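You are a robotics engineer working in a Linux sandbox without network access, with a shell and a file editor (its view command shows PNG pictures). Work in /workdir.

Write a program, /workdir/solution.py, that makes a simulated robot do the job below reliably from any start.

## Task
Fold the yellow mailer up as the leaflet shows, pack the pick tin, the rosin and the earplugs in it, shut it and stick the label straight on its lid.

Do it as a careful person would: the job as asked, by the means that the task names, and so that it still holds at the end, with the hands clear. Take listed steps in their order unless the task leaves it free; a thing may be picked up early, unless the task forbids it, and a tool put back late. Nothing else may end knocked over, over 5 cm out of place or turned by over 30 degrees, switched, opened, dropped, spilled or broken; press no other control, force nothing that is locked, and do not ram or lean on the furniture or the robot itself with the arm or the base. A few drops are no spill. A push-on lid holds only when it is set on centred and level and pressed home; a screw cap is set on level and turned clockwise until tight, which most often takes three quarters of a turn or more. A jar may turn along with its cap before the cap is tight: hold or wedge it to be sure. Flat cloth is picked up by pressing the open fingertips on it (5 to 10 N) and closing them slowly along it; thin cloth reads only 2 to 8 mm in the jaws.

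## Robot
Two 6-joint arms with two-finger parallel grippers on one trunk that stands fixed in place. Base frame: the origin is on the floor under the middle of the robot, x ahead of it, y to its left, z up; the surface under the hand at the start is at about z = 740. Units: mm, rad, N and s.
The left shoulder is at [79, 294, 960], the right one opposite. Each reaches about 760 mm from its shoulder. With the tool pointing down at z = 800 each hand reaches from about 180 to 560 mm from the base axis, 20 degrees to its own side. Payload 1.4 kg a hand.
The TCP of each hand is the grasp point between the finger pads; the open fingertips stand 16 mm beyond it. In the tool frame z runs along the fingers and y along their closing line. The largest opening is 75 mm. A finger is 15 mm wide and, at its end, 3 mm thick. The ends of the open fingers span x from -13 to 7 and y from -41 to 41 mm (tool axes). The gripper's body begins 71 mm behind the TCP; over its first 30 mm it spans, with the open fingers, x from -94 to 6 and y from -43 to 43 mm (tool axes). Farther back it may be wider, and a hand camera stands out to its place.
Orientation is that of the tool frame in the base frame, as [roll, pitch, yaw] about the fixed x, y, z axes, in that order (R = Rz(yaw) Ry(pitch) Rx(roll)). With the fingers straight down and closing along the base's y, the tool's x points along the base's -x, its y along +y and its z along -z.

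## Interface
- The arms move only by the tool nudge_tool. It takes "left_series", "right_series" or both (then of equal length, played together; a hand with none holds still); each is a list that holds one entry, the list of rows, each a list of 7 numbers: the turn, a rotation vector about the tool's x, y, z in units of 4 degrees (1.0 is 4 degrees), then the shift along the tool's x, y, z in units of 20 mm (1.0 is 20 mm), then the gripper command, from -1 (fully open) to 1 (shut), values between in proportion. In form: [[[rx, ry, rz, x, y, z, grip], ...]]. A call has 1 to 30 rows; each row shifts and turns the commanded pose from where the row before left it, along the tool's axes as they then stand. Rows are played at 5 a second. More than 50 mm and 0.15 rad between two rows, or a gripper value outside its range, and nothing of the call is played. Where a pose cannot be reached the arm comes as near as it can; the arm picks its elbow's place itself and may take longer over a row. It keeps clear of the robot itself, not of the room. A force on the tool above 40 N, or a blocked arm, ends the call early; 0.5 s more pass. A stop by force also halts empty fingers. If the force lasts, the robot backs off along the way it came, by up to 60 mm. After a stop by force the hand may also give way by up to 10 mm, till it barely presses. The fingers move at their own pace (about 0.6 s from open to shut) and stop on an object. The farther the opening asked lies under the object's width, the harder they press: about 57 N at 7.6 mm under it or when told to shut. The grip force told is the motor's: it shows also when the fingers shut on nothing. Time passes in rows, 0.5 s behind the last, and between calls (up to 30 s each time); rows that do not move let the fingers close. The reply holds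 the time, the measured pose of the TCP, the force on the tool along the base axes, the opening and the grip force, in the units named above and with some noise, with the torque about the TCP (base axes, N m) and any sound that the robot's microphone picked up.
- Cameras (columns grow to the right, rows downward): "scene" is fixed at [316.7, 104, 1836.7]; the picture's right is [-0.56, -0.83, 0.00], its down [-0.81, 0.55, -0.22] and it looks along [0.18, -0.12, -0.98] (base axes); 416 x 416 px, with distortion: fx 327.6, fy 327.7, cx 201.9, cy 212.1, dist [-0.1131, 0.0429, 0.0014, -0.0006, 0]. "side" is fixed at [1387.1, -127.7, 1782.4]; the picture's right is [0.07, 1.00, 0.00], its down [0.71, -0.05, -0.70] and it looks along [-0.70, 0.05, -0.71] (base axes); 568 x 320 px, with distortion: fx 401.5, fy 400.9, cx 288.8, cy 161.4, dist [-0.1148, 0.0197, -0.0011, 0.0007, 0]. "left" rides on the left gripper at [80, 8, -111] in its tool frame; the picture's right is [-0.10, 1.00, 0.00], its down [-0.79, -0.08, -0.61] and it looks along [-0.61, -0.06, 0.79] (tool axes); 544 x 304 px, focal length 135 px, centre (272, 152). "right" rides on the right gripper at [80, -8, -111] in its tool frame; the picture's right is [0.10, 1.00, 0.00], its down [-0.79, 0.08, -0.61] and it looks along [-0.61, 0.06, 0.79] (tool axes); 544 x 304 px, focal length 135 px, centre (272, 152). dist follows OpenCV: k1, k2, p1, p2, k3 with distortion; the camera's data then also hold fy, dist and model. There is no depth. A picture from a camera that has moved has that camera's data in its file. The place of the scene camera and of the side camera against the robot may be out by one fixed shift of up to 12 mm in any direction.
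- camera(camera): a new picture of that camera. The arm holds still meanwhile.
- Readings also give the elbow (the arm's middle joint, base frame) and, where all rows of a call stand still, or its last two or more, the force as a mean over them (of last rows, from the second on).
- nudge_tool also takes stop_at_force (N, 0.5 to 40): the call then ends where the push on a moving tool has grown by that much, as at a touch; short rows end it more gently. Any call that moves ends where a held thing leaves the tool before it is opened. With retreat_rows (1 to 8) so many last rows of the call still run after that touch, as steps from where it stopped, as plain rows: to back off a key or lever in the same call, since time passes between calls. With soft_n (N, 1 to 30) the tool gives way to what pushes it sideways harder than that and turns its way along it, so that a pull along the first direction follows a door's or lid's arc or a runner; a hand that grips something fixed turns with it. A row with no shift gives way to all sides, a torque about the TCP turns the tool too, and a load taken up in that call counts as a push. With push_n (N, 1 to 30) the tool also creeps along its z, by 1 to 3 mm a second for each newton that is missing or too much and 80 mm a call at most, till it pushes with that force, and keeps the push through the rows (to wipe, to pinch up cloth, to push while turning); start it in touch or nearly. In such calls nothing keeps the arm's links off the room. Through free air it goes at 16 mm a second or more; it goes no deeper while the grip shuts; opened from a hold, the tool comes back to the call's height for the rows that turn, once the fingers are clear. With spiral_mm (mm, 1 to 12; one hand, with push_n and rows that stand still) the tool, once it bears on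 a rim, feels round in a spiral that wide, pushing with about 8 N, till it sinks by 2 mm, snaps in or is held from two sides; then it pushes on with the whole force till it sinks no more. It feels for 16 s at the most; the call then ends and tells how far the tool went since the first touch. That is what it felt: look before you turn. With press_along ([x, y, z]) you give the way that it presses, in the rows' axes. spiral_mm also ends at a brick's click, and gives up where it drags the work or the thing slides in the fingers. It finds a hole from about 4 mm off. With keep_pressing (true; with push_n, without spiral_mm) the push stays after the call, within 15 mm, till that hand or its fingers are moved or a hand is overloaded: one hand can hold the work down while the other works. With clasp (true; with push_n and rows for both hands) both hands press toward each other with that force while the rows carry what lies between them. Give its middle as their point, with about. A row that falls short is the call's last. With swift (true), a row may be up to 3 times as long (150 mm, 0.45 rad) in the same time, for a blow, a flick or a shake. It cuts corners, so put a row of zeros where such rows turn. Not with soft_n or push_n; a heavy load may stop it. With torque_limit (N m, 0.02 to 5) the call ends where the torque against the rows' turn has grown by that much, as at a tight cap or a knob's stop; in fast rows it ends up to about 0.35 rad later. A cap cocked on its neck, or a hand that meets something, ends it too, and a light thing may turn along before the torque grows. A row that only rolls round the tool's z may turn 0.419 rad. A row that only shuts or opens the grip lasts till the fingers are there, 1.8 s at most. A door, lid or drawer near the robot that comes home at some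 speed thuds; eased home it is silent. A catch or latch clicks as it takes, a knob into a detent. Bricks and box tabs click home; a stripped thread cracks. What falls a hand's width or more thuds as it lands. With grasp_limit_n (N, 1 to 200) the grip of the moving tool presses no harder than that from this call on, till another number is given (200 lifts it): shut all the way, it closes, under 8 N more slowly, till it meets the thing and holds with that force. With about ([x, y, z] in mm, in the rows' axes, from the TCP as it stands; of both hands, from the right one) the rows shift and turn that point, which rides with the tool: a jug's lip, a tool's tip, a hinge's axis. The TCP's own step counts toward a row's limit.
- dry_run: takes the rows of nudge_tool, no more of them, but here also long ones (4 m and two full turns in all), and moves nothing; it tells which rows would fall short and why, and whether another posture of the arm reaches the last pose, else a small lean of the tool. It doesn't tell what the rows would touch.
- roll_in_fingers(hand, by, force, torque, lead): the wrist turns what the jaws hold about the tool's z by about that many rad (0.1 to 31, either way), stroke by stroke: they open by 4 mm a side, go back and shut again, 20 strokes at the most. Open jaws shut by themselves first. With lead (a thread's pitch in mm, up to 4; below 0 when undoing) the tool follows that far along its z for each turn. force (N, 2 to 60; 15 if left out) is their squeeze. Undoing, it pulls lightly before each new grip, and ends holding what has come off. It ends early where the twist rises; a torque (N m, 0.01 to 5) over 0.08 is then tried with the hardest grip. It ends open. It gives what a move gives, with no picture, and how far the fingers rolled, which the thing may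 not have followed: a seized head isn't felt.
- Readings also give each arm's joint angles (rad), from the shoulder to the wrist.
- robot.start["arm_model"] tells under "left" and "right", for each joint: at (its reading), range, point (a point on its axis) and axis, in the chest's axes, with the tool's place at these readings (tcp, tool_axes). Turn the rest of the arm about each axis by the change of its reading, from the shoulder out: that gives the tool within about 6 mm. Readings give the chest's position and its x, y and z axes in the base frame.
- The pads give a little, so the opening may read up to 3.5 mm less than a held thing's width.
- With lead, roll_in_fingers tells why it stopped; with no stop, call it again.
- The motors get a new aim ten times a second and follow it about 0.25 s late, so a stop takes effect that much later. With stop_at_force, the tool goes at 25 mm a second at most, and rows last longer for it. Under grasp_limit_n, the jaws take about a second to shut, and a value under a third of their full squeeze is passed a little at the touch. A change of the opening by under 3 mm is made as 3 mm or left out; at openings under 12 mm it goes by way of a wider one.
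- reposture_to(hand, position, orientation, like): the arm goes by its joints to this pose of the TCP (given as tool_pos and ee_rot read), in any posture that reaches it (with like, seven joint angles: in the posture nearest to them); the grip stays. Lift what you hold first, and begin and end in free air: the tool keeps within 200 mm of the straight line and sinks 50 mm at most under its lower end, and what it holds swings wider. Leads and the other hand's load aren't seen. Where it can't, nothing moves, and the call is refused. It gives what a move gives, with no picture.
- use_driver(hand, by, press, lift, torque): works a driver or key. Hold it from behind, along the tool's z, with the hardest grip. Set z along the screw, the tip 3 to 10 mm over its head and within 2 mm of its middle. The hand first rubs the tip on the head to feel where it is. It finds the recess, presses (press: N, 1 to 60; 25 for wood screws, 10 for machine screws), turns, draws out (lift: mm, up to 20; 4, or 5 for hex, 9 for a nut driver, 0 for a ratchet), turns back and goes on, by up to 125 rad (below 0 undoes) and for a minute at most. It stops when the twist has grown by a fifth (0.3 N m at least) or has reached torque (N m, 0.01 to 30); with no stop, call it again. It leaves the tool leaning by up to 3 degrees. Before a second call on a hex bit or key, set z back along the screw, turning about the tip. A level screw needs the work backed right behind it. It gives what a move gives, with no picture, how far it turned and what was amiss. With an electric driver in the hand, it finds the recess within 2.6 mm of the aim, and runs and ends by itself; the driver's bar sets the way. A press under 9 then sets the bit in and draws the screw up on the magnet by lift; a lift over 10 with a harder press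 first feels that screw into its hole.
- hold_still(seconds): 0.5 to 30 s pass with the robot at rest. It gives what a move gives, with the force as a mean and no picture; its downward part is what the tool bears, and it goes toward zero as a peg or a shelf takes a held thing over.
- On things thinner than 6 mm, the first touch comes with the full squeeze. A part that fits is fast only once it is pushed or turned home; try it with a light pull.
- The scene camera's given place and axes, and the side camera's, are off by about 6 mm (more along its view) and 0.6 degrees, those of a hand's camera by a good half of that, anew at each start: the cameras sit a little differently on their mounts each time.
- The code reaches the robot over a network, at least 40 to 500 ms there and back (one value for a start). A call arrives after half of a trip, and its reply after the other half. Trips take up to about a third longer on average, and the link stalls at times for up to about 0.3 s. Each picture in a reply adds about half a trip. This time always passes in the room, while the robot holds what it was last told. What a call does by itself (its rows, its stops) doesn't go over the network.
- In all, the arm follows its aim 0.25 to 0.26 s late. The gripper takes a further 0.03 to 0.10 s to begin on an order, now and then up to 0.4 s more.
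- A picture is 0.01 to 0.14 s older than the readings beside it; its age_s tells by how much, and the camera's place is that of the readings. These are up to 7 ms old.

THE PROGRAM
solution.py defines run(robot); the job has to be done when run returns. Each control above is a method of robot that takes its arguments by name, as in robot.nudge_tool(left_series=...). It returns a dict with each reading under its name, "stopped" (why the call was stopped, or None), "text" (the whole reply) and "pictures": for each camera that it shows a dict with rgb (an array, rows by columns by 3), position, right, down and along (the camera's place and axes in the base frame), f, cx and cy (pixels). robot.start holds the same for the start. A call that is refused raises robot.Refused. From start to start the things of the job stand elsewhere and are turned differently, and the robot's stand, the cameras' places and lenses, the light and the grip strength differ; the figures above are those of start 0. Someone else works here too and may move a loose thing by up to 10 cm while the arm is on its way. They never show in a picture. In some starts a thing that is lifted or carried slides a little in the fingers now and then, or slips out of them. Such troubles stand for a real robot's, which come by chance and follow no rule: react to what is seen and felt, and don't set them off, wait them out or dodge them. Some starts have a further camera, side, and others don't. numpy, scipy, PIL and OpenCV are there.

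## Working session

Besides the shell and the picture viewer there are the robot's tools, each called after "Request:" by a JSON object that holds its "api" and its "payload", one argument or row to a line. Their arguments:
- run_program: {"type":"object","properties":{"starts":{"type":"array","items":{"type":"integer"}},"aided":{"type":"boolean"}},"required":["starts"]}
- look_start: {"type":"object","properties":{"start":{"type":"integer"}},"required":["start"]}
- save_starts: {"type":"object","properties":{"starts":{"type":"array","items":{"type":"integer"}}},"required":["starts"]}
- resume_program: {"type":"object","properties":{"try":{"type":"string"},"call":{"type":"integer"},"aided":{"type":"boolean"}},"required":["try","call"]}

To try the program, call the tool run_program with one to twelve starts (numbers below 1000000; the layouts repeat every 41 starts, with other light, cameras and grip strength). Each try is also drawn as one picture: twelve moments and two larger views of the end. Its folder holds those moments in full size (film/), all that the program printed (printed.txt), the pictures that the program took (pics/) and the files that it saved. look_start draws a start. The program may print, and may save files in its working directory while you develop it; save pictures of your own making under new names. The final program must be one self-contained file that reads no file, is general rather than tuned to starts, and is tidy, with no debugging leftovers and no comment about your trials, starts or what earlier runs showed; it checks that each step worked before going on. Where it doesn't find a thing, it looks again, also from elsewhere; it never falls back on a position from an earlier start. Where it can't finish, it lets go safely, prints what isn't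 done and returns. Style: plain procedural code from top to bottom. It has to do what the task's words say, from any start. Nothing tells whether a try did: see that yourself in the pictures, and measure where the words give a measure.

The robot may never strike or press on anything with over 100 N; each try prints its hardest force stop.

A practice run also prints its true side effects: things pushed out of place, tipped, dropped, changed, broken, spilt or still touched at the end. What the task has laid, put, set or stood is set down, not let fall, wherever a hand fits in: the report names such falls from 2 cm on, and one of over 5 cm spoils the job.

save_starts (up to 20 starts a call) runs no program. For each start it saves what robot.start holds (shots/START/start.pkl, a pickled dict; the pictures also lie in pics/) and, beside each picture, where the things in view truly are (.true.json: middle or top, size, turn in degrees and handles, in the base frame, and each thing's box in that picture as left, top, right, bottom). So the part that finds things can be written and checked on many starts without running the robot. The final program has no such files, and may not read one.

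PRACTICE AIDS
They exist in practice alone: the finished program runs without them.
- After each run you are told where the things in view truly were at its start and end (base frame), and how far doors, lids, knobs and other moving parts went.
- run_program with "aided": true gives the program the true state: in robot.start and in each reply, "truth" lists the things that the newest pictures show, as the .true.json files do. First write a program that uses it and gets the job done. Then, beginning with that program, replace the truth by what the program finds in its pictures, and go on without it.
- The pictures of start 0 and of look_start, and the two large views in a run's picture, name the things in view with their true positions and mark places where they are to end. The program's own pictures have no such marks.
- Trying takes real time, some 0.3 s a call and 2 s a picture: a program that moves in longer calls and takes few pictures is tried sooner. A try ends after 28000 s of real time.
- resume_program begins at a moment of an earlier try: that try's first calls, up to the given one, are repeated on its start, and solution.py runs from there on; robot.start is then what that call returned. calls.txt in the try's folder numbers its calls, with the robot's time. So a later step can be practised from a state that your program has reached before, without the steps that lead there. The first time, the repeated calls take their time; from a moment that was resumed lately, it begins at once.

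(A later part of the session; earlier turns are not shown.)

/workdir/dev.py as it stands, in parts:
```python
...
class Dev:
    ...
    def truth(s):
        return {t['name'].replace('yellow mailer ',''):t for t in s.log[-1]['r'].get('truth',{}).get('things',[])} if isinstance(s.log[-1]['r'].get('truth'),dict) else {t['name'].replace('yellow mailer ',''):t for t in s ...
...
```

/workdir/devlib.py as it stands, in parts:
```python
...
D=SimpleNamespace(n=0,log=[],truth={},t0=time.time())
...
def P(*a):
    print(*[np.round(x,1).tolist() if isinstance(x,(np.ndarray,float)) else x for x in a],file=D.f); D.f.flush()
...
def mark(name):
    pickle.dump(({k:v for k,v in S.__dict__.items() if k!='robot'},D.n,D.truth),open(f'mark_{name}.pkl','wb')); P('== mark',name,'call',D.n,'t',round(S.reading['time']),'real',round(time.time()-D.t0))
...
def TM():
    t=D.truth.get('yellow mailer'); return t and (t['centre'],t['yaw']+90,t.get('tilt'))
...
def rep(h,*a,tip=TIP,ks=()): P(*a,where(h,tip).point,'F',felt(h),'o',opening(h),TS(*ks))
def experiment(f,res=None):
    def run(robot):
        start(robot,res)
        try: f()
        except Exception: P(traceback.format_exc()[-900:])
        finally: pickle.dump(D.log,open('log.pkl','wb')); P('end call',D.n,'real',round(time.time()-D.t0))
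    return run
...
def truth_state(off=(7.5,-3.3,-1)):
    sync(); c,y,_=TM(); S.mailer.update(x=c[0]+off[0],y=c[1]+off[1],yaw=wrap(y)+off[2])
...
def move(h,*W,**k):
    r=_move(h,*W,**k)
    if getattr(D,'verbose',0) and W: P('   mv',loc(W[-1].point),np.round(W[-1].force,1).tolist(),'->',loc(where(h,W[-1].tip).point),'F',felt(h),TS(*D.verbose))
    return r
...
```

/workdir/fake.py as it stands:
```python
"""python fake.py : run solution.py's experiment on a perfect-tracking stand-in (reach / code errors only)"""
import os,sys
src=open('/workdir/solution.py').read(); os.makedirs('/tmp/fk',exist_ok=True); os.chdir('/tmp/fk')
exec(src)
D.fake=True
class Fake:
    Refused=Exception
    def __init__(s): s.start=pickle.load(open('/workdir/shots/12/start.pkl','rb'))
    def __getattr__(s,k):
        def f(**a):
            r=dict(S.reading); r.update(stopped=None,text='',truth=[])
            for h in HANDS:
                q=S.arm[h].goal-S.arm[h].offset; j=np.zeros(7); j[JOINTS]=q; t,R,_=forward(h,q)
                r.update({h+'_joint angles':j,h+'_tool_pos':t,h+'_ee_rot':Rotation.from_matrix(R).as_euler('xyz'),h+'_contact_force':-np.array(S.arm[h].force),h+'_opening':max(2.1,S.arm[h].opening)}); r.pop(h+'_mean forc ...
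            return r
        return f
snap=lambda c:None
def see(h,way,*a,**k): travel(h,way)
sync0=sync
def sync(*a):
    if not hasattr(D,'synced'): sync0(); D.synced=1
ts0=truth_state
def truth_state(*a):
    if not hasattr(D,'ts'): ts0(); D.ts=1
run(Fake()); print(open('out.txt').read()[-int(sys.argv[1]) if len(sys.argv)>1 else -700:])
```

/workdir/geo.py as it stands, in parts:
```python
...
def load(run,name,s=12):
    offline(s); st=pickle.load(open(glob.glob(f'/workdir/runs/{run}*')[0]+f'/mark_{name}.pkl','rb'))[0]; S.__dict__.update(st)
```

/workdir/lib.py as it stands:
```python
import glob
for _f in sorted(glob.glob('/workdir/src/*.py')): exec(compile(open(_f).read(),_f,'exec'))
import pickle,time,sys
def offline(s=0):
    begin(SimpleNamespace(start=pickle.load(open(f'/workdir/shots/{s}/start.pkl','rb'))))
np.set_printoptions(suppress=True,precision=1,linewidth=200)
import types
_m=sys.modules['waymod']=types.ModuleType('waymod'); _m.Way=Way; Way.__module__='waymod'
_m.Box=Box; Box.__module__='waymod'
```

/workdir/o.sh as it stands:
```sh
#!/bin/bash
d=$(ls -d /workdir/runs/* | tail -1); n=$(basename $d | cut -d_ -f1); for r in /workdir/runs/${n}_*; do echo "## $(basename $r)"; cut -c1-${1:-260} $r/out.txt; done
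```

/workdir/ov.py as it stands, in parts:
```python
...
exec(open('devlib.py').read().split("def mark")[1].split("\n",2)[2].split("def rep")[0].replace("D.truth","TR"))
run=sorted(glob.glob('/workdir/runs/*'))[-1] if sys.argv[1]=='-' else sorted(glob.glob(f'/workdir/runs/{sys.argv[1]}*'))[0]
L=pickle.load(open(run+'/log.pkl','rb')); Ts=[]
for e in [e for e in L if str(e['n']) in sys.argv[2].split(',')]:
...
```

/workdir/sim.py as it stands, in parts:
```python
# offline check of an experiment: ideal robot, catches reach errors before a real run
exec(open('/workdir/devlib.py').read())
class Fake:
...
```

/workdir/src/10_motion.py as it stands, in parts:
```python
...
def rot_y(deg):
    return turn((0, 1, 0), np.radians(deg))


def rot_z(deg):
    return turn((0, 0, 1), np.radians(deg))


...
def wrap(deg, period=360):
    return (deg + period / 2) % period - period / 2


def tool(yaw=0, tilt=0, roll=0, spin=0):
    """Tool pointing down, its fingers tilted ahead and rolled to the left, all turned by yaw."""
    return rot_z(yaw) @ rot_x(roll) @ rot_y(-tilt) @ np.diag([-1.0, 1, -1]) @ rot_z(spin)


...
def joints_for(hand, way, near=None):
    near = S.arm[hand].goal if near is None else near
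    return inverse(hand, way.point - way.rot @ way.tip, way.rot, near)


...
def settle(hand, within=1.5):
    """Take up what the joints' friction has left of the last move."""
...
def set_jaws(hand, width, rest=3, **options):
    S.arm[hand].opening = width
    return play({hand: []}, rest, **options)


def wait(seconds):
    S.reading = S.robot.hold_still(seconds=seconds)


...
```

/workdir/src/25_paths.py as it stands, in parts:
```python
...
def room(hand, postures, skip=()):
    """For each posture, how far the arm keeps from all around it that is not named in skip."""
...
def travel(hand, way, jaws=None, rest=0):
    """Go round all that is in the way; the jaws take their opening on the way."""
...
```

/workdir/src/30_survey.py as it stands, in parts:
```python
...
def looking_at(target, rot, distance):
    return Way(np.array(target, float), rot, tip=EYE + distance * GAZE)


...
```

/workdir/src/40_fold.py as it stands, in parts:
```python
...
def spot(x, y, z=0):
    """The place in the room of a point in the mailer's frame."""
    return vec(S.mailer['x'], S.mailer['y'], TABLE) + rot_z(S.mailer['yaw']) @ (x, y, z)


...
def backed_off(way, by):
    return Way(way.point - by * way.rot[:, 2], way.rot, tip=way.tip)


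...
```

Request:
{"api": "resume_program", "payload": {
  "try": "070_start12",
  "call": 456,
  "aided": true
}}

```text
start 12: the program ran to its end; ended at 1014 s after 26 calls; force stops 0; side effects: none; picture: runs/071_start12/film.png
truly, at the start (base frame, mm): yellow mailer middle [334.0, 1.0, 741.0], turned -89.0 degrees; pick tin middle [260.0, 361.0, 748.0], turned -108.0 degrees; yellow mailer inside top [338.0, 1.0, 743.0], turned -89.0 degrees; rosin middle [469.0, 374.0, 748.0], turned -80.0 degrees; earplugs middle [374.0, 350.0, 748.0], turned -97.0 degrees; label middle [342.0, -362.0, 815.0], turned -102.0 degrees; yellow mailer left inner wall middle [330.0, 221.0, 741.0], turned to 0.0 degrees (shut 90.0, open 0.0); yellow mailer left wall top middle [330.0, 181.0, 741.0], turned to 0.0 degrees (shut 90.0, open 0.0); yellow mailer front wall middle [238.0, -1.0, 741.0], turned to 0.0 degrees (shut 90.0, open 0.0); yellow mailer right front ear middle [241.0, -128.0, 741.0], turned to -0.0 degrees (shut 90.0, open 0.0); yellow mailer left outer wall middle [331.0, 141.0, 741.0], turned to -0.0 degrees (shut 90.0, open 0.0); yellow mailer right outer wall middle [336.0, -140.0, 741.0], turned to -0.0 degrees (shut 90.0, open 0.0); yellow mailer left back ear middle [426.0, 129.0, 741.0], turned to 0.0 degrees (shut 90.0, open 0.0); yellow mailer right wall top middle [337.0, -180.0, 741.0], turned to 0.0 degrees (shut 90.0, open 0.0); yellow mailer back wall middle [430.0, 2.0, 741.0], turned to -0.0 degrees (shut 90.0, open 0.0); yellow mailer left front ear middle [237.0, 125.0, 741.0], turned to -0.0 degrees (shut 90.0, open 0.0)
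truly, at the end (base frame, mm): yellow mailer middle [351.0, 9.0, 741.0], turned -95.0 degrees; pick tin middle [260.0, 361.0, 748.0], turned -108.0 degrees; yellow mailer inside top [355.0, 8.0, 743.0], turned -95.0 degrees; rosin middle [469.0, 374.0, 748.0], turned -80.0 degrees; earplugs middle [374.0, 350.0, 748.0], turned -97.0 degrees; label middle [340.0, -365.0, 815.0], turned -100.0 degrees; label feeder middle [377.0, -372.0, 777.0], turned -100.0 degrees; yellow mailer left wall top middle [360.0, 108.0, 816.0], turned to 80.1 degrees (shut 90.0, open 0.0); yellow mailer right wall top middle [342.0, -91.0, 816.0], turned to 79.3 degrees (shut 90.0, open 0.0); yellow mailer left outer wall middle [361.0, 112.0, 779.0], turned to 89.7 degrees (shut 90.0, open 0.0); yellow mailer right outer wall middle [342.0, -94.0, 779.0], turned to 89.7 degrees (shut 90.0, open 0.0); yellow mailer left inner wall middle [360.0, 105.0, 780.0], turned to 99.3 degrees (shut 90.0, open 0.0); yellow mailer left lid wing middle [361.0, 99.0, 786.0], turned to 92.8 degrees (shut 90.0, open 0.0); yellow mailer right inner wall middle [343.0, -87.0, 780.0], turned to 100.0 degrees (shut 90.0, open 0.0); yellow mailer right lid wing middle [345.0, -83.0, 786.0], turned to 89.2 degrees (shut 90.0, open 0.0); yellow mailer lid middle [352.0, 9.0, 813.0], turned to 91.3 degrees (shut 90.0, open 0.0)
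truly, parts that move: yellow mailer left inner wall turns from 90 (shut) to 0 (open) degrees: 0 at the start, 0 to 99.3 on the way, 99.3 at the end; yellow mailer left wall top turns from 90 (shut) to 0 (open) degrees: 0 at the start, 0 to 80.2 on the way, 80.1 at the end; yellow mailer front wall turns from 90 (shut) to 0 (open) degrees: 0 at the start, 0 to 89.5 on the way, 89.3 at the end; yellow mailer right front ear turns from 90 (shut) to 0 (open) degrees: -0 at the start, -0 to -0 on the way, -0 at the end; yellow mailer left outer wall turns from 90 (shut) to 0 (open) degrees: -0 at the start, -0 to 89.7 on the way, 89.7 at the end; yellow mailer right outer wall turns from 90 (shut) to 0 (open) degrees: -0 at the start, -0 to 89.7 on the way, 89.7 at the end; yellow mailer left back ear turns from 90 (shut) to 0 (open) degrees: 0 at the start, 0 to 0 on the way, 0 at the end; yellow mailer right wall top turns from 90 (shut) to 0 (open) degrees: 0 at the start, 0 to 79.4 on the way, 79.3 at the end
```

```bash
cd /workdir; ./o.sh 200; python mont.py - -12:
```

```text
## 071_start12
46.5
at [66.7, 0.6, 221.6] [440.8, -9.8, 961.6] F [2.6, -1.0, 1.3] o 70.0 1.4 48.3 92.8 85.1 89.9 89.5?
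       ([367.0, 1.0, 741.0], -6.0, 0)
80.0 [48.6, 4.7, 195.0] [423.4, -3.5, 935.0] F [3.2, -0.9, 3.3] o 70.0 13.2 64.9 92.8 85.1 91.0 89.5
       ([367.0, 2.0, 741.0], -6.0, 0)
120.0 [31.8, 1.0, 163.8] [406.2, -5.2, 903.8] F [-0.5, -0.0, 3.7] o 70.1 7.9 110.7 92.8 85.1 91.0 89.5
       ([367.0, 2.0, 741.0], -6.0, 0)
V [24.5, 4.8, 160.0] [399.4, -0.5, 900.0] F [3.0, -0.9, 2.0] o 36.2 9.3 128.3 92.8 85.1 91.0 89.5
       ([363.0, 7.0, 741.0], -6.0, 0)
== mark V call 466 t 982 real 266
  ! 467 stopped in row 6 (left hand): the held thing left the tool; the commanded pose is now the measured one []
40.0 [-7.2, 3.5, 146.4] [367.8, 2.1, 886.4] F [2.1, 0.7, 5.5] o 36.3 25.9 128.7 92.8 86.3 91.0 89.5
       ([357.0, 7.0, 741.0], -6.0, 0)
64.0 [-31.6, 0.6, 100.4] [343.2, 2.2, 840.4] F [0.2, -0.4, 4.6] o 36.5 63.5 128.9 92.8 88.8 91.0 89.5
       ([360.0, 4.0, 741.0], -6.0, 0)
== mark in call 471 t 989 real 279
open [-46.8, 4.7, 104.9] [328.7, 8.0, 844.9] F [0.4, -0.5, 0.2] o 74.5 55.2 107.0 92.8 88.6 91.0 89.1
       ([353.0, 8.0, 741.0], -5.0, 0)
down [-64.3, 7.2, 68.2] [311.6, 12.7, 808.2] F [-0.1, 0.2, 3.8] o 74.5 91.3 88.4 92.8 89.2 91.0 89.3
       ([351.0, 9.0, 741.0], -5.0, 0)
press [-65.1, 10.1, 64.9] [311.1, 15.7, 804.9] F [-1.3, 1.3, 14.4] o 74.6 91.3 88.4 92.8 89.2 91.0 89.3
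       ([351.0, 9.0, 741.0], -5.0, 0)
off [-16.8, 3.3, 139.1] [358.2, 3.0, 879.1] F [-1.0, -1.0, -1.6] o 74.4 91.3 88.4 92.8 89.2 91.0 89.3
       ([351.0, 9.0, 741.0], -5.0, 0)
off [-16.0, 3.8, 139.4] [359.1, 3.4, 879.4] F [-0.3, -0.4, -1.2] o 74.4 91.3 88.4 92.8 89.2 91.0 89.3
       ([351.0, 9.0, 741.0], -5.0, 0)
== mark shut call 482 t 1014 real 311
end call 482 real 311
```

View /workdir/v/m.png

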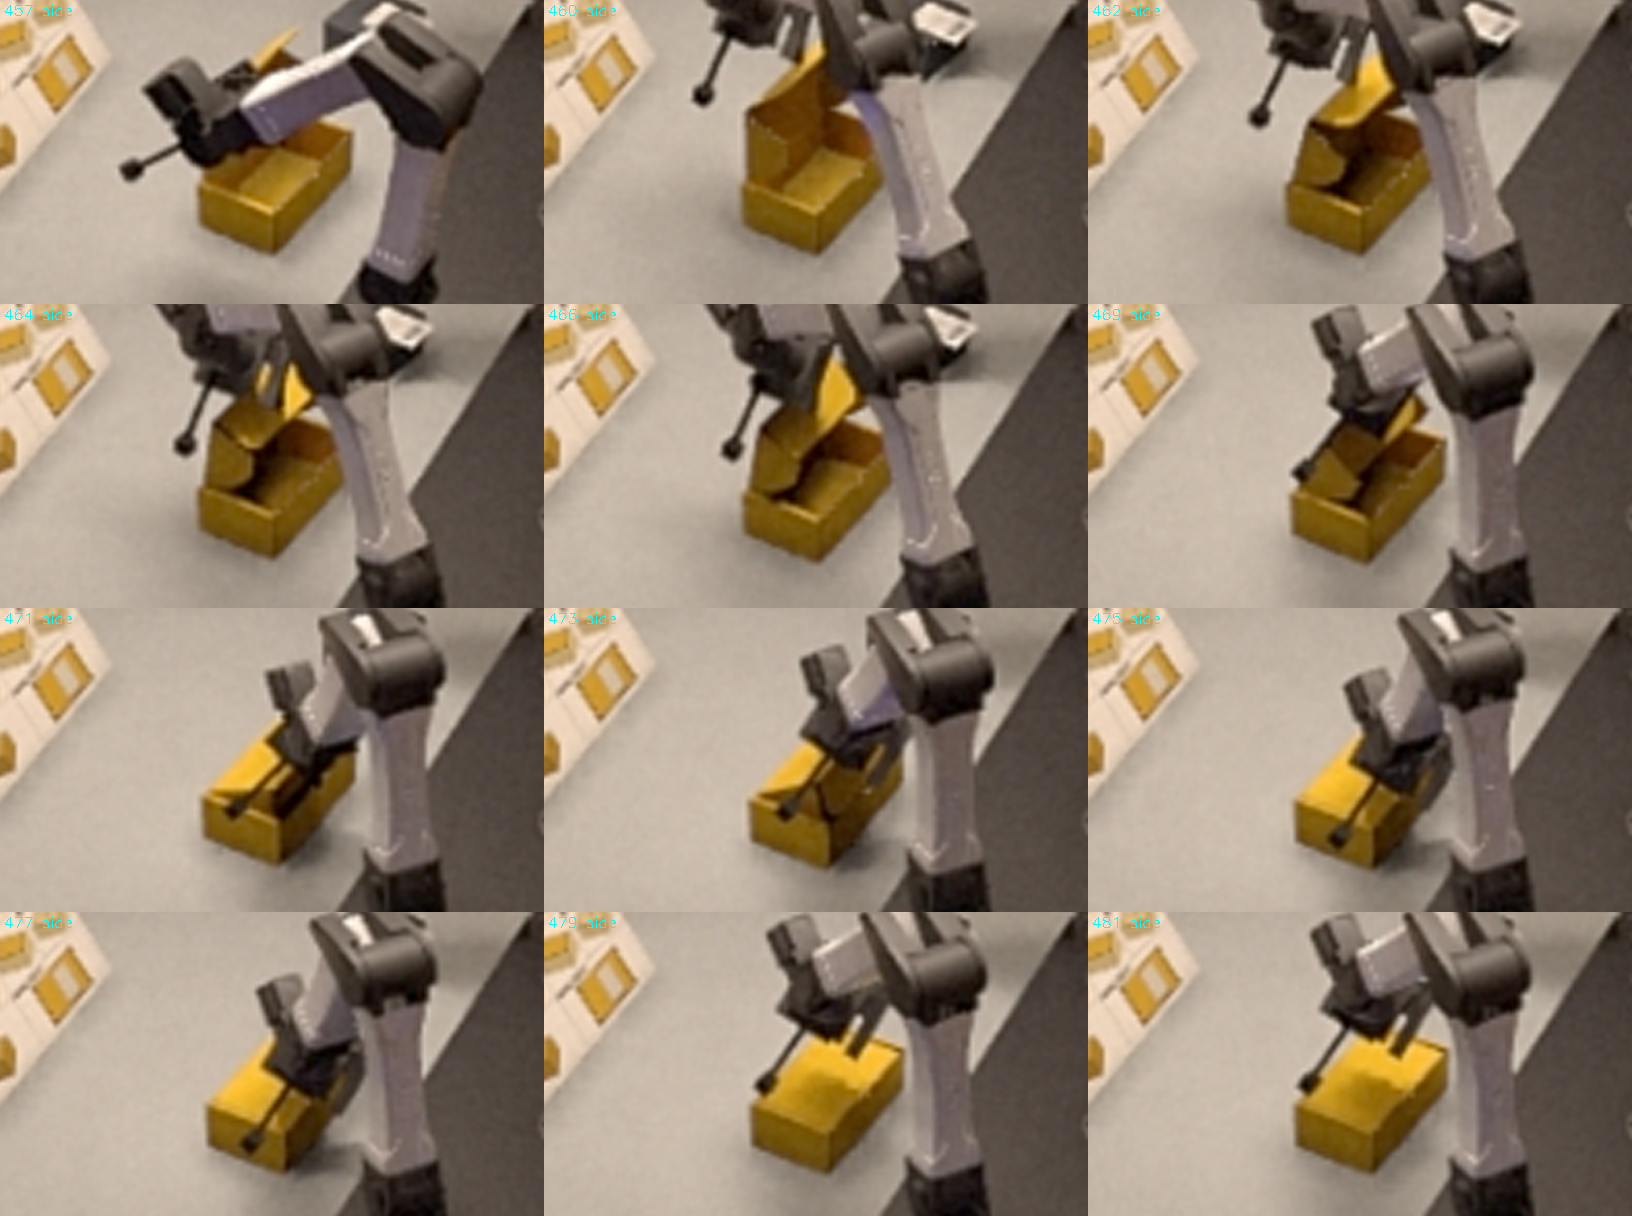

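```bash
cd /workdir
cat truth.py; cat > t.py <<'E'
from geo import *
import json
def things(s):
    d={}
    for f in glob.glob(f'/workdir/shots/{s}/pics/*.true.json'):
        t=json.load(open(f))
        for x in (t if isinstance(t,list) else t['things']): d[x['name']]=x
    return d
A={s:things(s) for s in range(40)}; pickle.dump(A,open('v/things.pkl','wb'))
for s,d in A.items():
    g=lambda n:(*np.round(d[n]['centre'][:2]).astype(int).tolist(),round(wrap(d[n]['yaw']+90))) if n in d else None
    print(s,g('yellow mailer'),'L',g('label'),'T',g('pick tin'),'E',g('earplugs'),'R',g('rosin'))
print({k for d in A.values() for k in d if 'mailer' not in k})
E
python t.py
```

```text
import json,glob,pickle,numpy as np
def things(s):
    th={}
    for f in glob.glob(f'/workdir/shots/{s}/pics/*.true.json'):
        for t in json.load(open(f))['things']: th[t['name']]=t
    return th
def start(s): return pickle.load(open(f'/workdir/shots/{s}/start.pkl','rb'))
0 (432, -45, 16) L (408, -421, -7) T (311, 261, 21) E (421, 304, -6) R (543, 288, -34)
1 (391, -91, -27) L (369, -373, -12) T (278, 279, 18) E (366, 343, -13) R (478, 334, 154)
2 (447, -15, 0) L (425, -364, -7) T (381, 338, 0) E (485, 328, 13) R (581, 301, -50)
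3 (464, -165, -22) L (455, -516, -13) T (383, 191, 4) E (485, 150, 10) R (593, 224, 111)
4 (441, -37, 33) L (386, -393, 20) T (345, 313, 6) E (428, 282, -1) R (521, 333, 44)
5 (372, -95, -7) L (372, -469, 13) T (273, 215, -5) E (360, 230, 4) R (497, 245, 60)
6 (343, -87, 35) L (332, -441, -27) T (266, 276, 5) E (374, 256, -1) R (497, 275, -120)
7 (446, -189, -19) L (423, -525, 7) T (300, 225, 1) E (435, 194, -19) R (549, 254, 52)
8 (459, -125, -25) L (480, -531, 18) T (366, 216, 14) E (483, 216, -2) R (574, 251, 171)
9 (342, -113, 17) L (329, -460, 11) T (254, 283, -31) E (362, 280, -6) R (495, 343, 157)
10 (307, -142, -22) L (334, -427, 34) T (220, 281, 16) E (327, 264, 17) R (422, 276, 24)
11 (324, -109, -17) L (360, -515, 27) T (279, 236, 35) E (389, 202, -11) R (473, 308, 104)
12 (334, 1, 1) L (342, -362, -12) T (260, 361, -18) E (374, 350, -7) R (469, 374, 10)
13 (320, -131, 37) L (359, -462, -2) T (266, 226, 28) E (359, 244, 6) R (485, 317, 102)
14 (416, -164, -21) L (398, -473, -2) T (300, 264, 8) E (428, 204, 5) R (525, 276, -75)
15 (368, 55, -38) L (384, -346, -15) T (287, 335, -11) E (379, 386, 1) R (507, 436, 69)
16 (380, -100, -33) L (385, -474, -29) T (282, 254, -14) E (373, 177, -19) R (507, 278, -173)
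17 (404, 3, -47) L (381, -405, 2) T (322, 296, -4) E (414, 283, 1) R (532, 328, 127)
18 (419, -24, -17) L (412, -400, -11) T (315, 361, 8) E (433, 296, 19) R (547, 400, 93)
19 (372, 39, -27) L (358, -331, 12) T (282, 346, 18) E (382, 408, -2) R (502, 444, -91)
20 (363, 9, -34) L (341, -376, 16) T (259, 351, -11) E (363, 283, -14) R (498, 370, -22)
21 (444, -87, -25) L (427, -486, -11) T (351, 246, 15) E (465, 221, 8) R (576, 243, -83)
22 (402, -88, 1) L (388, -455, 10) T (314, 307, -13) E (409, 286, 17) R (522, 300, 110)
23 (445, -24, 4) L (390, -451, -1) T (335, 290, -18) E (422, 288, 6) R (523, 324, -77)
24 (339, 45, -23) L (315, -372, 22) T (237, 294, -23) E (330, 354, -1) R (444, 402, -175)
25 (334, 12, 18) L (342, -406, 3) T (254, 331, 11) E (370, 334, -14) R (505, 393, -114)
26 (444, -20, -33) L (461, -295, -28) T (369, 296, 13) E (475, 286, -2) R (569, 385, -114)
27 (366, 29, -33) L (378, -368, 15) T (256, 348, 13) E (356, 322, 21) R (508, 395, -124)
28 (280, -114, 15) L (332, -512, -19) T (229, 240, -19) E (322, 224, -6) R (438, 288, -134)
29 (435, -36, 32) L (440, -427, -4) T (360, 282, 6) E (489, 252, 36) R (583, 354, -99)
30 (381, 3, -24) L (389, -394, -4) T (319, 281, -1) E (411, 356, 12) R (517, 338, -119)
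31 (329, -120, 8) L (386, -479, 35) T (275, 208, 20) E (383, 241, -18) R (511, 293, 154)
32 (342, -82, 28) L (314, -480, 11) T (216, 249, 5) E (340, 195, -1) R (444, 221, -16)
33 (409, -47, -10) L (420, -455, -15) T (346, 303, -14) E (427, 269, 0) R (543, 272, -33)
34 (425, -89, 27) L (381, -390, 21) T (311, 277, -3) E (407, 289, 7) R (557, 346, -22)
35 (311, -190, 24) L (287, -540, 26) T (197, 212, -13) E (334, 168, 26) R (437, 150, -110)
36 (426, -60, -22) L (391, -503, -9) T (324, 255, -1) E (422, 252, -11) R (552, 249, -165)
37 (301, -33, -10) L (304, -417, 14) T (218, 243, -8) E (328, 312, -13) R (449, 275, -86)
38 (322, -46, -12) L (386, -433, -32) T (252, 276, -24) E (364, 301, 6) R (502, 336, -58)
39 (319, -11, 50) L (312, -380, -4) T (232, 358, -14) E (315, 333, 1) R (437, 302, -42)
{'label feeder', 'pick tin', 'earplugs', 'rosin', 'label'}
```

```bash
cd /workdir; cat > t.py <<'E'
from geo import *
load('071','shut'); A=pickle.load(open('v/things.pkl','rb')); h='right'
S.mailer.update(x=360,y=0,yaw=0)
def grip(mid,yaw,az,spin,pitch=0):
    R=rot_z(yaw)@rot_y(pitch)
    return Way(mid+R@(-36,-np.sign(az)*14,0),R@tool(az,90,0,spin))
for spin in (90,-90):
  for az in (0,20,30,45,60,75,90,105,-30,-45,-60,-90):
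    r=[]
    for s,d in A.items():
        L=d['label']; yaw=wrap(L['yaw']+90); mid=vec(*L['centre']); w=grip(mid,yaw,az,spin)
        S.things={'stand':STAND}; S.mailer.update(x=360,y=max(0,mid[1]+400))
        qs=[joints_for(h,x) for x in (w,backed_off(w,40))]
        if any(q is None for q in qs): r.append(-99); continue
        r.append(room(h,np.array(qs)).min())
    r=np.array(r); pl=[]
    for x in (340,380,420,460):
        S.mailer.update(x=x,y=0); w=grip(spot(0,-20,92),0,az,spin,20); q=joints_for(h,w); pl.append(None if q is None else round(room(h,q,tuple(PANELS))[0]))
    print(spin,az,'ok',(r>5).sum(),'reach',(r>-99).sum(),'cam x',np.round(w.rot[:,0],1),pl)
E
time python t.py
```

```text
90 0 ok 0 reach 0 cam x [-0.  1. -0.] [None, None, None, 36]
90 20 ok 0 reach 0 cam x [-0.3  0.9  0.1] [None, None, 36, 36]
90 30 ok 0 reach 0 cam x [-0.5  0.9  0.2] [None, None, None, 36]
90 45 ok 0 reach 0 cam x [-0.7  0.7  0.2] [None, None, None, 36]
90 60 ok 0 reach 0 cam x [-0.8  0.5  0.3] [None, None, None, 36]
90 75 ok 0 reach 0 cam x [-0.9  0.3  0.3] [None, None, None, 35]
90 90 ok 0 reach 0 cam x [-0.9  0.   0.3] [None, None, None, 25]
90 105 ok 0 reach 0 cam x [-0.9 -0.3  0.3] [None, None, None, None]
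90 -30 ok 0 reach 0 cam x [ 0.5  0.9 -0.2] [None, None, None, None]
90 -45 ok 0 reach 2 cam x [ 0.7  0.7 -0.2] [None, None, None, None]
90 -60 ok 1 reach 4 cam x [ 0.8  0.5 -0.3] [None, None, None, None]
90 -90 ok 1 reach 5 cam x [ 0.9  0.  -0.3] [None, None, None, None]
-90 0 ok 0 reach 0 cam x [-0. -1. -0.] [13, 25, 36, 36]
-90 20 ok 0 reach 1 cam x [ 0.3 -0.9 -0.1] [6, 25, 36, 36]
-90 30 ok 0 reach 0 cam x [ 0.5 -0.9 -0.2] [1, 24, 36, 36]
-90 45 ok 0 reach 0 cam x [ 0.7 -0.7 -0.2] [None, None, None, 36]
-90 60 ok 0 reach 1 cam x [ 0.8 -0.5 -0.3] [None, None, None, None]
-90 75 ok 0 reach 0 cam x [ 0.9 -0.3 -0.3] [None, None, None, None]
-90 90 ok 0 reach 0 cam x [ 0.9 -0.  -0.3] [None, None, None, None]
-90 105 ok 0 reach 0 cam x [ 0.9  0.3 -0.3] [None, None, None, None]
-90 -30 ok 0 reach 1 cam x [-0.5 -0.9  0.2] [None, 34, 36, 36]
-90 -45 ok 0 reach 0 cam x [-0.7 -0.7  0.2] [None, None, None, None]
-90 -60 ok 0 reach 1 cam x [-0.8 -0.5  0.3] [None, None, None, None]
-90 -90 ok 0 reach 1 cam x [-0.9 -0.   0.3] [None, None, None, None]
real	0m54.346s
user	0m53.916s
sys	0m0.048s
```

```bash
cd /workdir; cat > t.py <<'E'
from geo import *
load('071','shut'); A=pickle.load(open('v/things.pkl','rb')); h='right'
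S.mailer.update(x=360,y=600,yaw=0); S.things={'stand':STAND}
def grip(mid,yaw,az,tilt,spin):
    R=rot_z(yaw)
    return Way(mid+R@(-32,0,0),R@tool(az,tilt,0,spin))
sel=[2,3,6,8,10,16,19,24,26,28,35,37,39]
print([(s,*map(int,A[s]['label']['centre'][:2]),int(wrap(A[s]['label']['yaw']+90))) for s in sel])
for spin in (-90,90):
  for az in (0,30,-30,-60,60):
    r=[]
    for s in sel:
        L=A[s]['label']; yaw=wrap(L['yaw']+90); mid=vec(*L['centre']); best=0
        for tilt in (20,30,40,50,60,70,80):
            w=grip(mid,yaw,az,tilt,spin); q=joints_for(h,w)
            if q is not None and room(h,q)[0]>5: best=tilt
            elif best or tilt>30: break
        r.append(best)
    print(spin,az,r)
E
time python t.py
```

```text
[(2, 425, -364, -7), (3, 455, -516, -13), (6, 332, -441, -27), (8, 480, -531, 18), (10, 334, -427, 34), (16, 385, -474, -29), (19, 358, -331, 12), (24, 315, -372, 22), (26, 461, -295, -28), (28, 332, -512, -19), (35, 287, -540, 26), (37, 304, -417, 14), (39, 312, -380, -4)]
-90 0 [60, 60, 40, 0, 0, 60, 40, 0, 70, 50, 0, 0, 30]
-90 30 [0, 0, 0, 0, 0, 20, 0, 0, 60, 0, 0, 0, 0]
-90 -30 [70, 70, 60, 70, 0, 70, 40, 30, 80, 60, 0, 30, 40]
-90 -60 [80, 80, 80, 70, 40, 80, 70, 40, 60, 80, 50, 40, 60]
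-90 60 [0, 0, 0, 0, 0, 0, 0, 0, 20, 0, 40, 0, 0]
90 0 [60, 70, 40, 80, 60, 60, 60, 60, 0, 70, 70, 40, 40]
90 30 [70, 80, 60, 60, 60, 70, 60, 60, 60, 60, 50, 60, 60]
90 -30 [60, 60, 20, 80, 60, 0, 40, 40, 0, 50, 60, 30, 30]
90 -60 [0, 0, 0, 70, 40, 0, 0, 30, 0, 0, 60, 30, 0]
90 60 [80, 70, 60, 0, 40, 80, 70, 60, 70, 70, 30, 60, 60]
real	0m6.913s
user	0m6.966s
sys	0m0.024s
```

```bash
cd /workdir; cat >> devlib.py <<'E'
def TL(): t=D.truth['label']; return t['centre'],round(wrap(t['yaw']+90)),t.get('tilt'),t['size'],t.get('foot_top_z'),'' if t['n']>=D.n-2 else '?'
def shot(c,tag=''): D.tag=tag; v=snap(c); D.tag=''; return v
E
cat > solution.py <<'E'
exec(open('/workdir/devlib.py').read())
def exp():
    snap('side'); truth_state(); h='right'
    mid=vec(341,-368.3,815); R=rot_z(-11)
    travel(h,looking_at(mid,tool(0,-10,0,0),200),75,rest=1); shot(h,'above')
    travel(h,looking_at(mid+R@(-30,0,0),tool(0,25,0,0),170),rest=1); shot(h,'front')
    travel('left',looking_at(mid+(-20,0,20),tool(-75,45,0,0),330),rest=1); shot('left','far')
    def grip(along=-36,up=0,tilt=40,jaws=None): return Way(mid+R@(along,0,up),R@tool(0,tilt,0,90),tip=vec(0,0,11),jaws=jaws)
    g=grip(); travel(h,backed_off(g,45),30); move(h,g,step=8,rest=1); settle(h); rep(h,'at',g.point); shot(h,'at'); shot('left','at'); mark('atlabel')
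    set_jaws(h,0,rest=5); rep(h,'shut',TL()); shot(h,'shut'); shot('left','shut')
    for al,up in ((-36,10),(-30,25),(-22,50),(-20,90)):
        move(h,grip(al,up),step=4,rest=2); shot('left',str(up)); rep(h,up,TL(),D.truth['label feeder']['centre'])
    shot(h,'up'); shot('side'); mark('peeled')
run=experiment(exp,('071','shut'))
E
python fake.py 300
```

```text
4.0, 816.0], '?') [377.0, -372.0, 777.0] [321.3, -364.4, 862.7] F [-0.0, -0.0, -0.0] o 2.1 
90 ([340.0, -365.0, 815.0], -10, 0, [64.0, 90.0, 0.0], [814.0, 816.0], '?') [377.0, -372.0, 777.0] [323.2, -364.8, 902.7] F [-0.0, -0.0, -0.0] o 2.1 
== mark peeled call 492 t 1014 real 1
end call 492 real 1
```

Request:
{"api": "resume_program", "payload": {
  "try": "071_start12",
  "call": 482,
  "aided": true
}}

```text
start 12: the program ran to its end; ended at 1051 s after 27 calls; force stops 1, the hardest at 40 N; side effects: merch label is still touched; picture: runs/072_start12/film.png
truly, at the start (base frame, mm): yellow mailer middle [334.0, 1.0, 741.0], turned -89.0 degrees; pick tin middle [260.0, 361.0, 748.0], turned -108.0 degrees; yellow mailer inside top [338.0, 1.0, 743.0], turned -89.0 degrees; rosin middle [469.0, 374.0, 748.0], turned -80.0 degrees; earplugs middle [374.0, 350.0, 748.0], turned -97.0 degrees; label middle [342.0, -362.0, 815.0], turned -102.0 degrees; yellow mailer left inner wall middle [330.0, 221.0, 741.0], turned to 0.0 degrees (shut 90.0, open 0.0); yellow mailer left wall top middle [330.0, 181.0, 741.0], turned to 0.0 degrees (shut 90.0, open 0.0); yellow mailer front wall middle [238.0, -1.0, 741.0], turned to 0.0 degrees (shut 90.0, open 0.0); yellow mailer right front ear middle [241.0, -128.0, 741.0], turned to -0.0 degrees (shut 90.0, open 0.0); yellow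 mailer left outer wall middle [331.0, 141.0, 741.0], turned to -0.0 degrees (shut 90.0, open 0.0); yellow mailer right outer wall middle [336.0, -140.0, 741.0], turned to -0.0 degrees (shut 90.0, open 0.0); yellow mailer left back ear middle [426.0, 129.0, 741.0], turned to 0.0 degrees (shut 90.0, open 0.0); yellow mailer right wall top middle [337.0, -180.0, 741.0], turned to 0.0 degrees (shut 90.0, open 0.0); yellow mailer back wall middle [430.0, 2.0, 741.0], turned to -0.0 degrees (shut 90.0, open 0.0); yellow mailer left front ear middle [237.0, 125.0, 741.0], turned to -0.0 degrees (shut 90.0, open 0.0)
truly, at the end (base frame, mm): pick tin middle [260.0, 361.0, 748.0], turned -108.0 degrees; rosin middle [469.0, 374.0, 748.0], turned -80.0 degrees; earplugs middle [374.0, 350.0, 748.0], turned -97.0 degrees; label middle [342.0, -366.0, 879.0], turned -102.0 degrees; yellow mailer right wall top middle [342.0, -91.0, 816.0], turned to 79.3 degrees (shut 90.0, open 0.0); yellow mailer right front ear middle [309.0, -88.0, 777.0], turned to 89.5 degrees (shut 90.0, open 0.0); yellow mailer right outer wall middle [342.0, -94.0, 779.0], turned to 89.7 degrees (shut 90.0, open 0.0); yellow mailer right inner wall middle [343.0, -87.0, 780.0], turned to 100.0 degrees (shut 90.0, open 0.0); yellow mailer right lid wing middle [345.0, -83.0, 786.0], turned to 89.2 degrees (shut 90.0, open 0.0); label feeder middle [379.0, -372.0, 777.0], turned -101.0 degrees; yellow mailer front wall middle [292.0, 14.0, 778.0], turned to 89.3 degrees (shut 90.0, open 0.0); yellow mailer lid middle [352.0, 9.0, 813.0], turned to 91.3 degrees (shut 90.0, open 0.0); yellow mailer back wall middle [409.0, 3.0, 779.0], turned to 91.0 degrees (shut 90.0, open 0.0); yellow mailer left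 wall top middle [360.0, 108.0, 816.0], turned to 80.1 degrees (shut 90.0, open 0.0); yellow mailer left outer wall middle [361.0, 112.0, 779.0], turned to 89.7 degrees (shut 90.0, open 0.0)
truly, parts that move: yellow mailer left inner wall turns from 90 (shut) to 0 (open) degrees: 0 at the start, 0 to 99.3 on the way, 99.3 at the end; yellow mailer left wall top turns from 90 (shut) to 0 (open) degrees: 0 at the start, 0 to 80.1 on the way, 80.1 at the end; yellow mailer front wall turns from 90 (shut) to 0 (open) degrees: 0 at the start, 0 to 89.5 on the way, 89.3 at the end; yellow mailer right front ear turns from 90 (shut) to 0 (open) degrees: -0 at the start, -0 to 89.5 on the way, 89.5 at the end; yellow mailer left outer wall turns from 90 (shut) to 0 (open) degrees: -0 at the start, -0 to 89.7 on the way, 89.7 at the end; yellow mailer right outer wall turns from 90 (shut) to 0 (open) degrees: -0 at the start, -0 to 89.7 on the way, 89.7 at the end; yellow mailer left back ear turns from 90 (shut) to 0 (open) degrees: 0 at the start, 0 to 0 on the way, 0 at the end; yellow mailer right wall top turns from 90 (shut) to 0 (open) degrees: 0 at the start, 0 to 79.4 on the way, 79.3 at the end
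```

```bash
cd /workdir; ./o.sh 200; python mont.py - -13:-1
```

```text
## 072_start12
at [305.7, -361.4, 815.0] [307.5, -362.9, 813.7] F [-0.1, 0.2, -0.3] o 30.2 
== mark atlabel call 495 t 1036 real 79
  ! 496 stopped in row 2 (right hand): the force on the tool passed its limit at 40 N (the readings are from after the stop); the commanded pose is now the measured one []
shut ([350.0, -370.0, 826.0], -11, 0, [64.0, 90.0, 0.0], [815.0, 837.0], '') [317.6, -366.0, 825.8] F [0.4, 0.5, 0.5] o 0.2 
10 ([342.0, -368.0, 827.0], -12, 0, [64.0, 90.0, 0.0], [815.0, 838.0], '') [379.0, -372.0, 777.0] [310.5, -363.5, 827.2] F [-0.1, -0.4, -1.5] o 0.2 
25 ([345.0, -368.0, 833.0], -12, 26, [64.0, 90.0, 0.0], [815.0, 851.0], '') [379.0, -372.0, 777.0] [315.1, -364.7, 840.4] F [-0.3, -0.8, -1.9] o 0.2 
50 ([347.0, -367.0, 845.0], -12, 41, [64.0, 90.0, 0.0], [815.0, 875.0], '') [379.0, -372.0, 777.0] [321.6, -364.5, 863.3] F [-0.4, -0.4, -1.2] o 0.2 
90 ([341.0, -366.0, 879.0], -12, 54, [64.0, 90.0, 0.0], [843.0, 915.0], '') [379.0, -372.0, 777.0] [323.9, -365.2, 904.2] F [-0.4, -0.8, -1.4] o 0.2 
== mark peeled call 509 t 1050 real 106
end call 509 real 106
```

View /workdir/v/m.png

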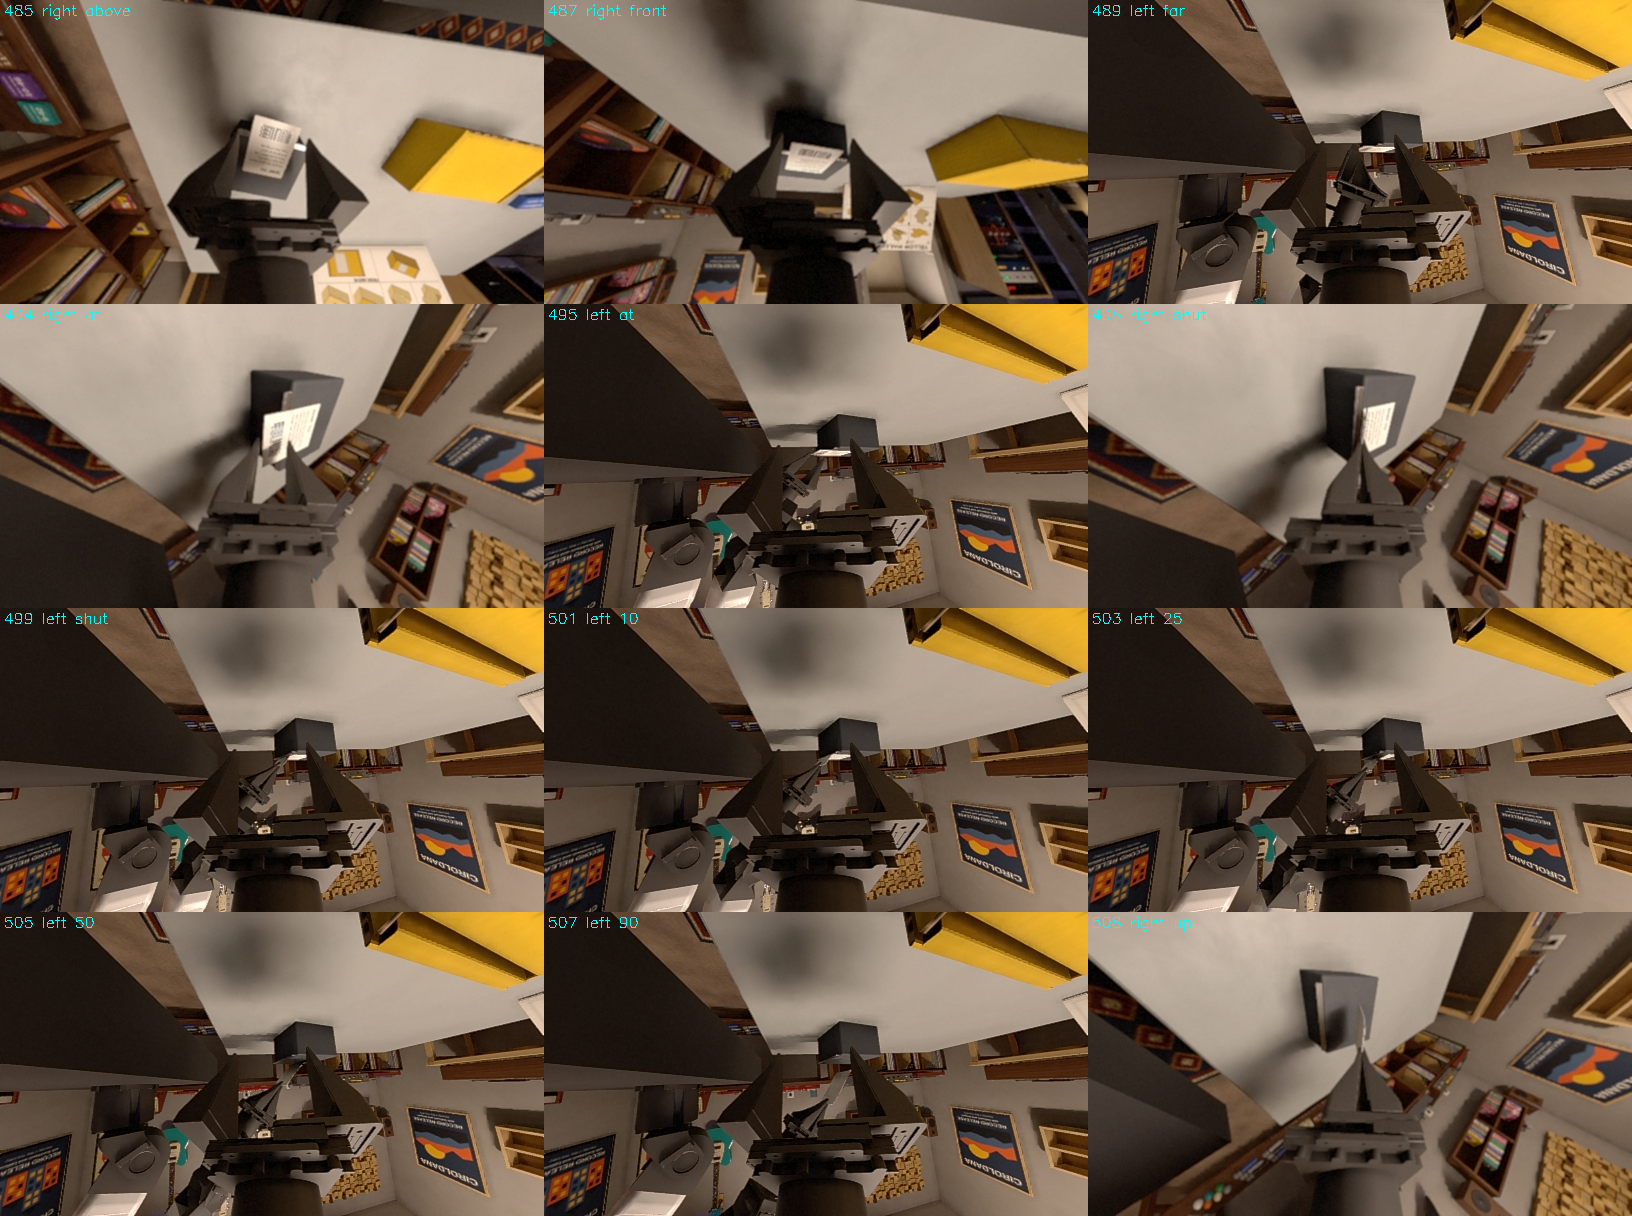

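```bash
cd /workdir; cat > zoom.py <<'E'
from lib import *
# zoom.py run n:cx:cy,... [half] [scale]
run=sorted(glob.glob('/workdir/runs/*'))[-1] if sys.argv[1]=='-' else sorted(glob.glob(f'/workdir/runs/{sys.argv[1]}*'))[0]
L={e['n']:e for e in pickle.load(open(run+'/log.pkl','rb'))}; H=int(sys.argv[3]) if len(sys.argv)>3 else 50; Ts=[]
for a in sys.argv[2].split(','):
    n,x,y=(list(map(int,a.split(':')))+[272,152])[:3]; im=(255*(L[n]['pic']['rgb']/255)**.6).astype('u1'); k=200/H
    im=cv2.warpAffine(im,np.float32([[k,0,200-k*x],[0,k,200-k*y]]),(400,400),flags=cv2.INTER_CUBIC); cv2.putText(im,f"{n} {L[n]['tag']}",(3,15),0,.5,(0,255,255)); Ts.append(im)
n=min(4,len(Ts))
while len(Ts)%n: Ts.append(Ts[0]*0)
cv2.imwrite('/workdir/v/m.png',np.vstack([np.hstack(Ts[i:i+n]) for i in range(0,len(Ts),n)])[...,::-1])
E
python zoom.py - 485:272:150,487:272:150,494:285:125,498:280:120,489:288:145,495:285:152,499:285:152,508:272:110 45
```

```text
(no output)
```

View /workdir/v/m.png

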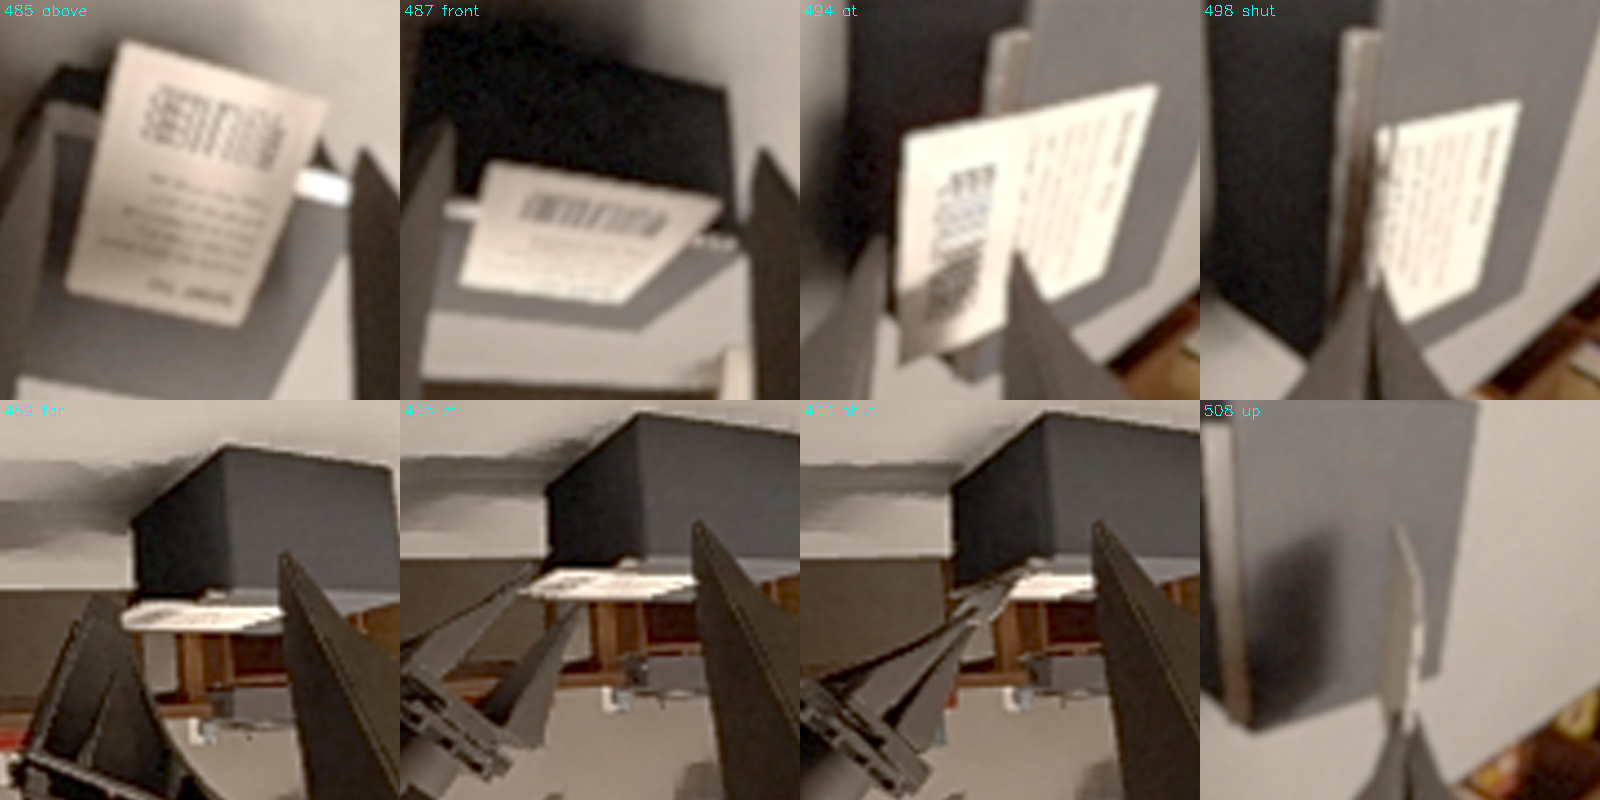

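```bash
cd /workdir
cat > solution.py <<'E'
exec(open('/workdir/devlib.py').read())
def exp():
    snap('side'); truth_state(); h='right'; L=lambda:(TL(),TM())
    def lay(ext,H,jaws=0,tilt=40,f=0): return Way(spot(45-ext,-20,76+H),rot_z(S.mailer['yaw'])@tool(0,tilt,0,90),-f*UP,vec(0,-jaws/2,30),jaws)
    P(lay(0,0).rot[:,1])
    travel('left',looking_at(spot(0,-20,90),tool(-85,50,0,0),230),75,rest=1)
    travel(h,lay(35,90)); move(h,lay(35,56),step=8,rest=1); settle(h)
    for e,H in ((35,46),(52,27),(57,12),(60,1)):
        move(h,lay(e,H),step=4,rest=2); shot('left',f'H{H}'); rep(h,H,*L())
    mark('laid'); shot(h,'laid')
    move(h,*[lay(60,1,j) for j in (8,16,24)],rest=2); shot('left','open'); rep(h,'open',*L())
    for b in (8,20,45):
        move(h,backed_off(lay(60,1,24),b),step=4,rest=2); shot('left',f'back{b}'); rep(h,b,*L())
    wait(3); shot(h,'end'); shot('side'); rep(h,'end',*L()); mark('off')
run=experiment(exp,('072','peeled'))
E
python fake.py 1500 | head -5; python fake.py 200
```

```text
[0.8, -0.1, 0.6]
Traceback (most recent call last):
  File "<string>", line 55, in run
  File "<string>", line 7, in exp
  File "/workdir/src/25_paths.py", line 117, in travel
 File "/workdir/src/25_paths.py", line 117, in travel
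    raise GiveUp(f'the {hand} hand cannot reach {np.round(way.point)}')
GiveUp: the right hand cannot reach [366. -15. 906.]

end call 510 real 0
```

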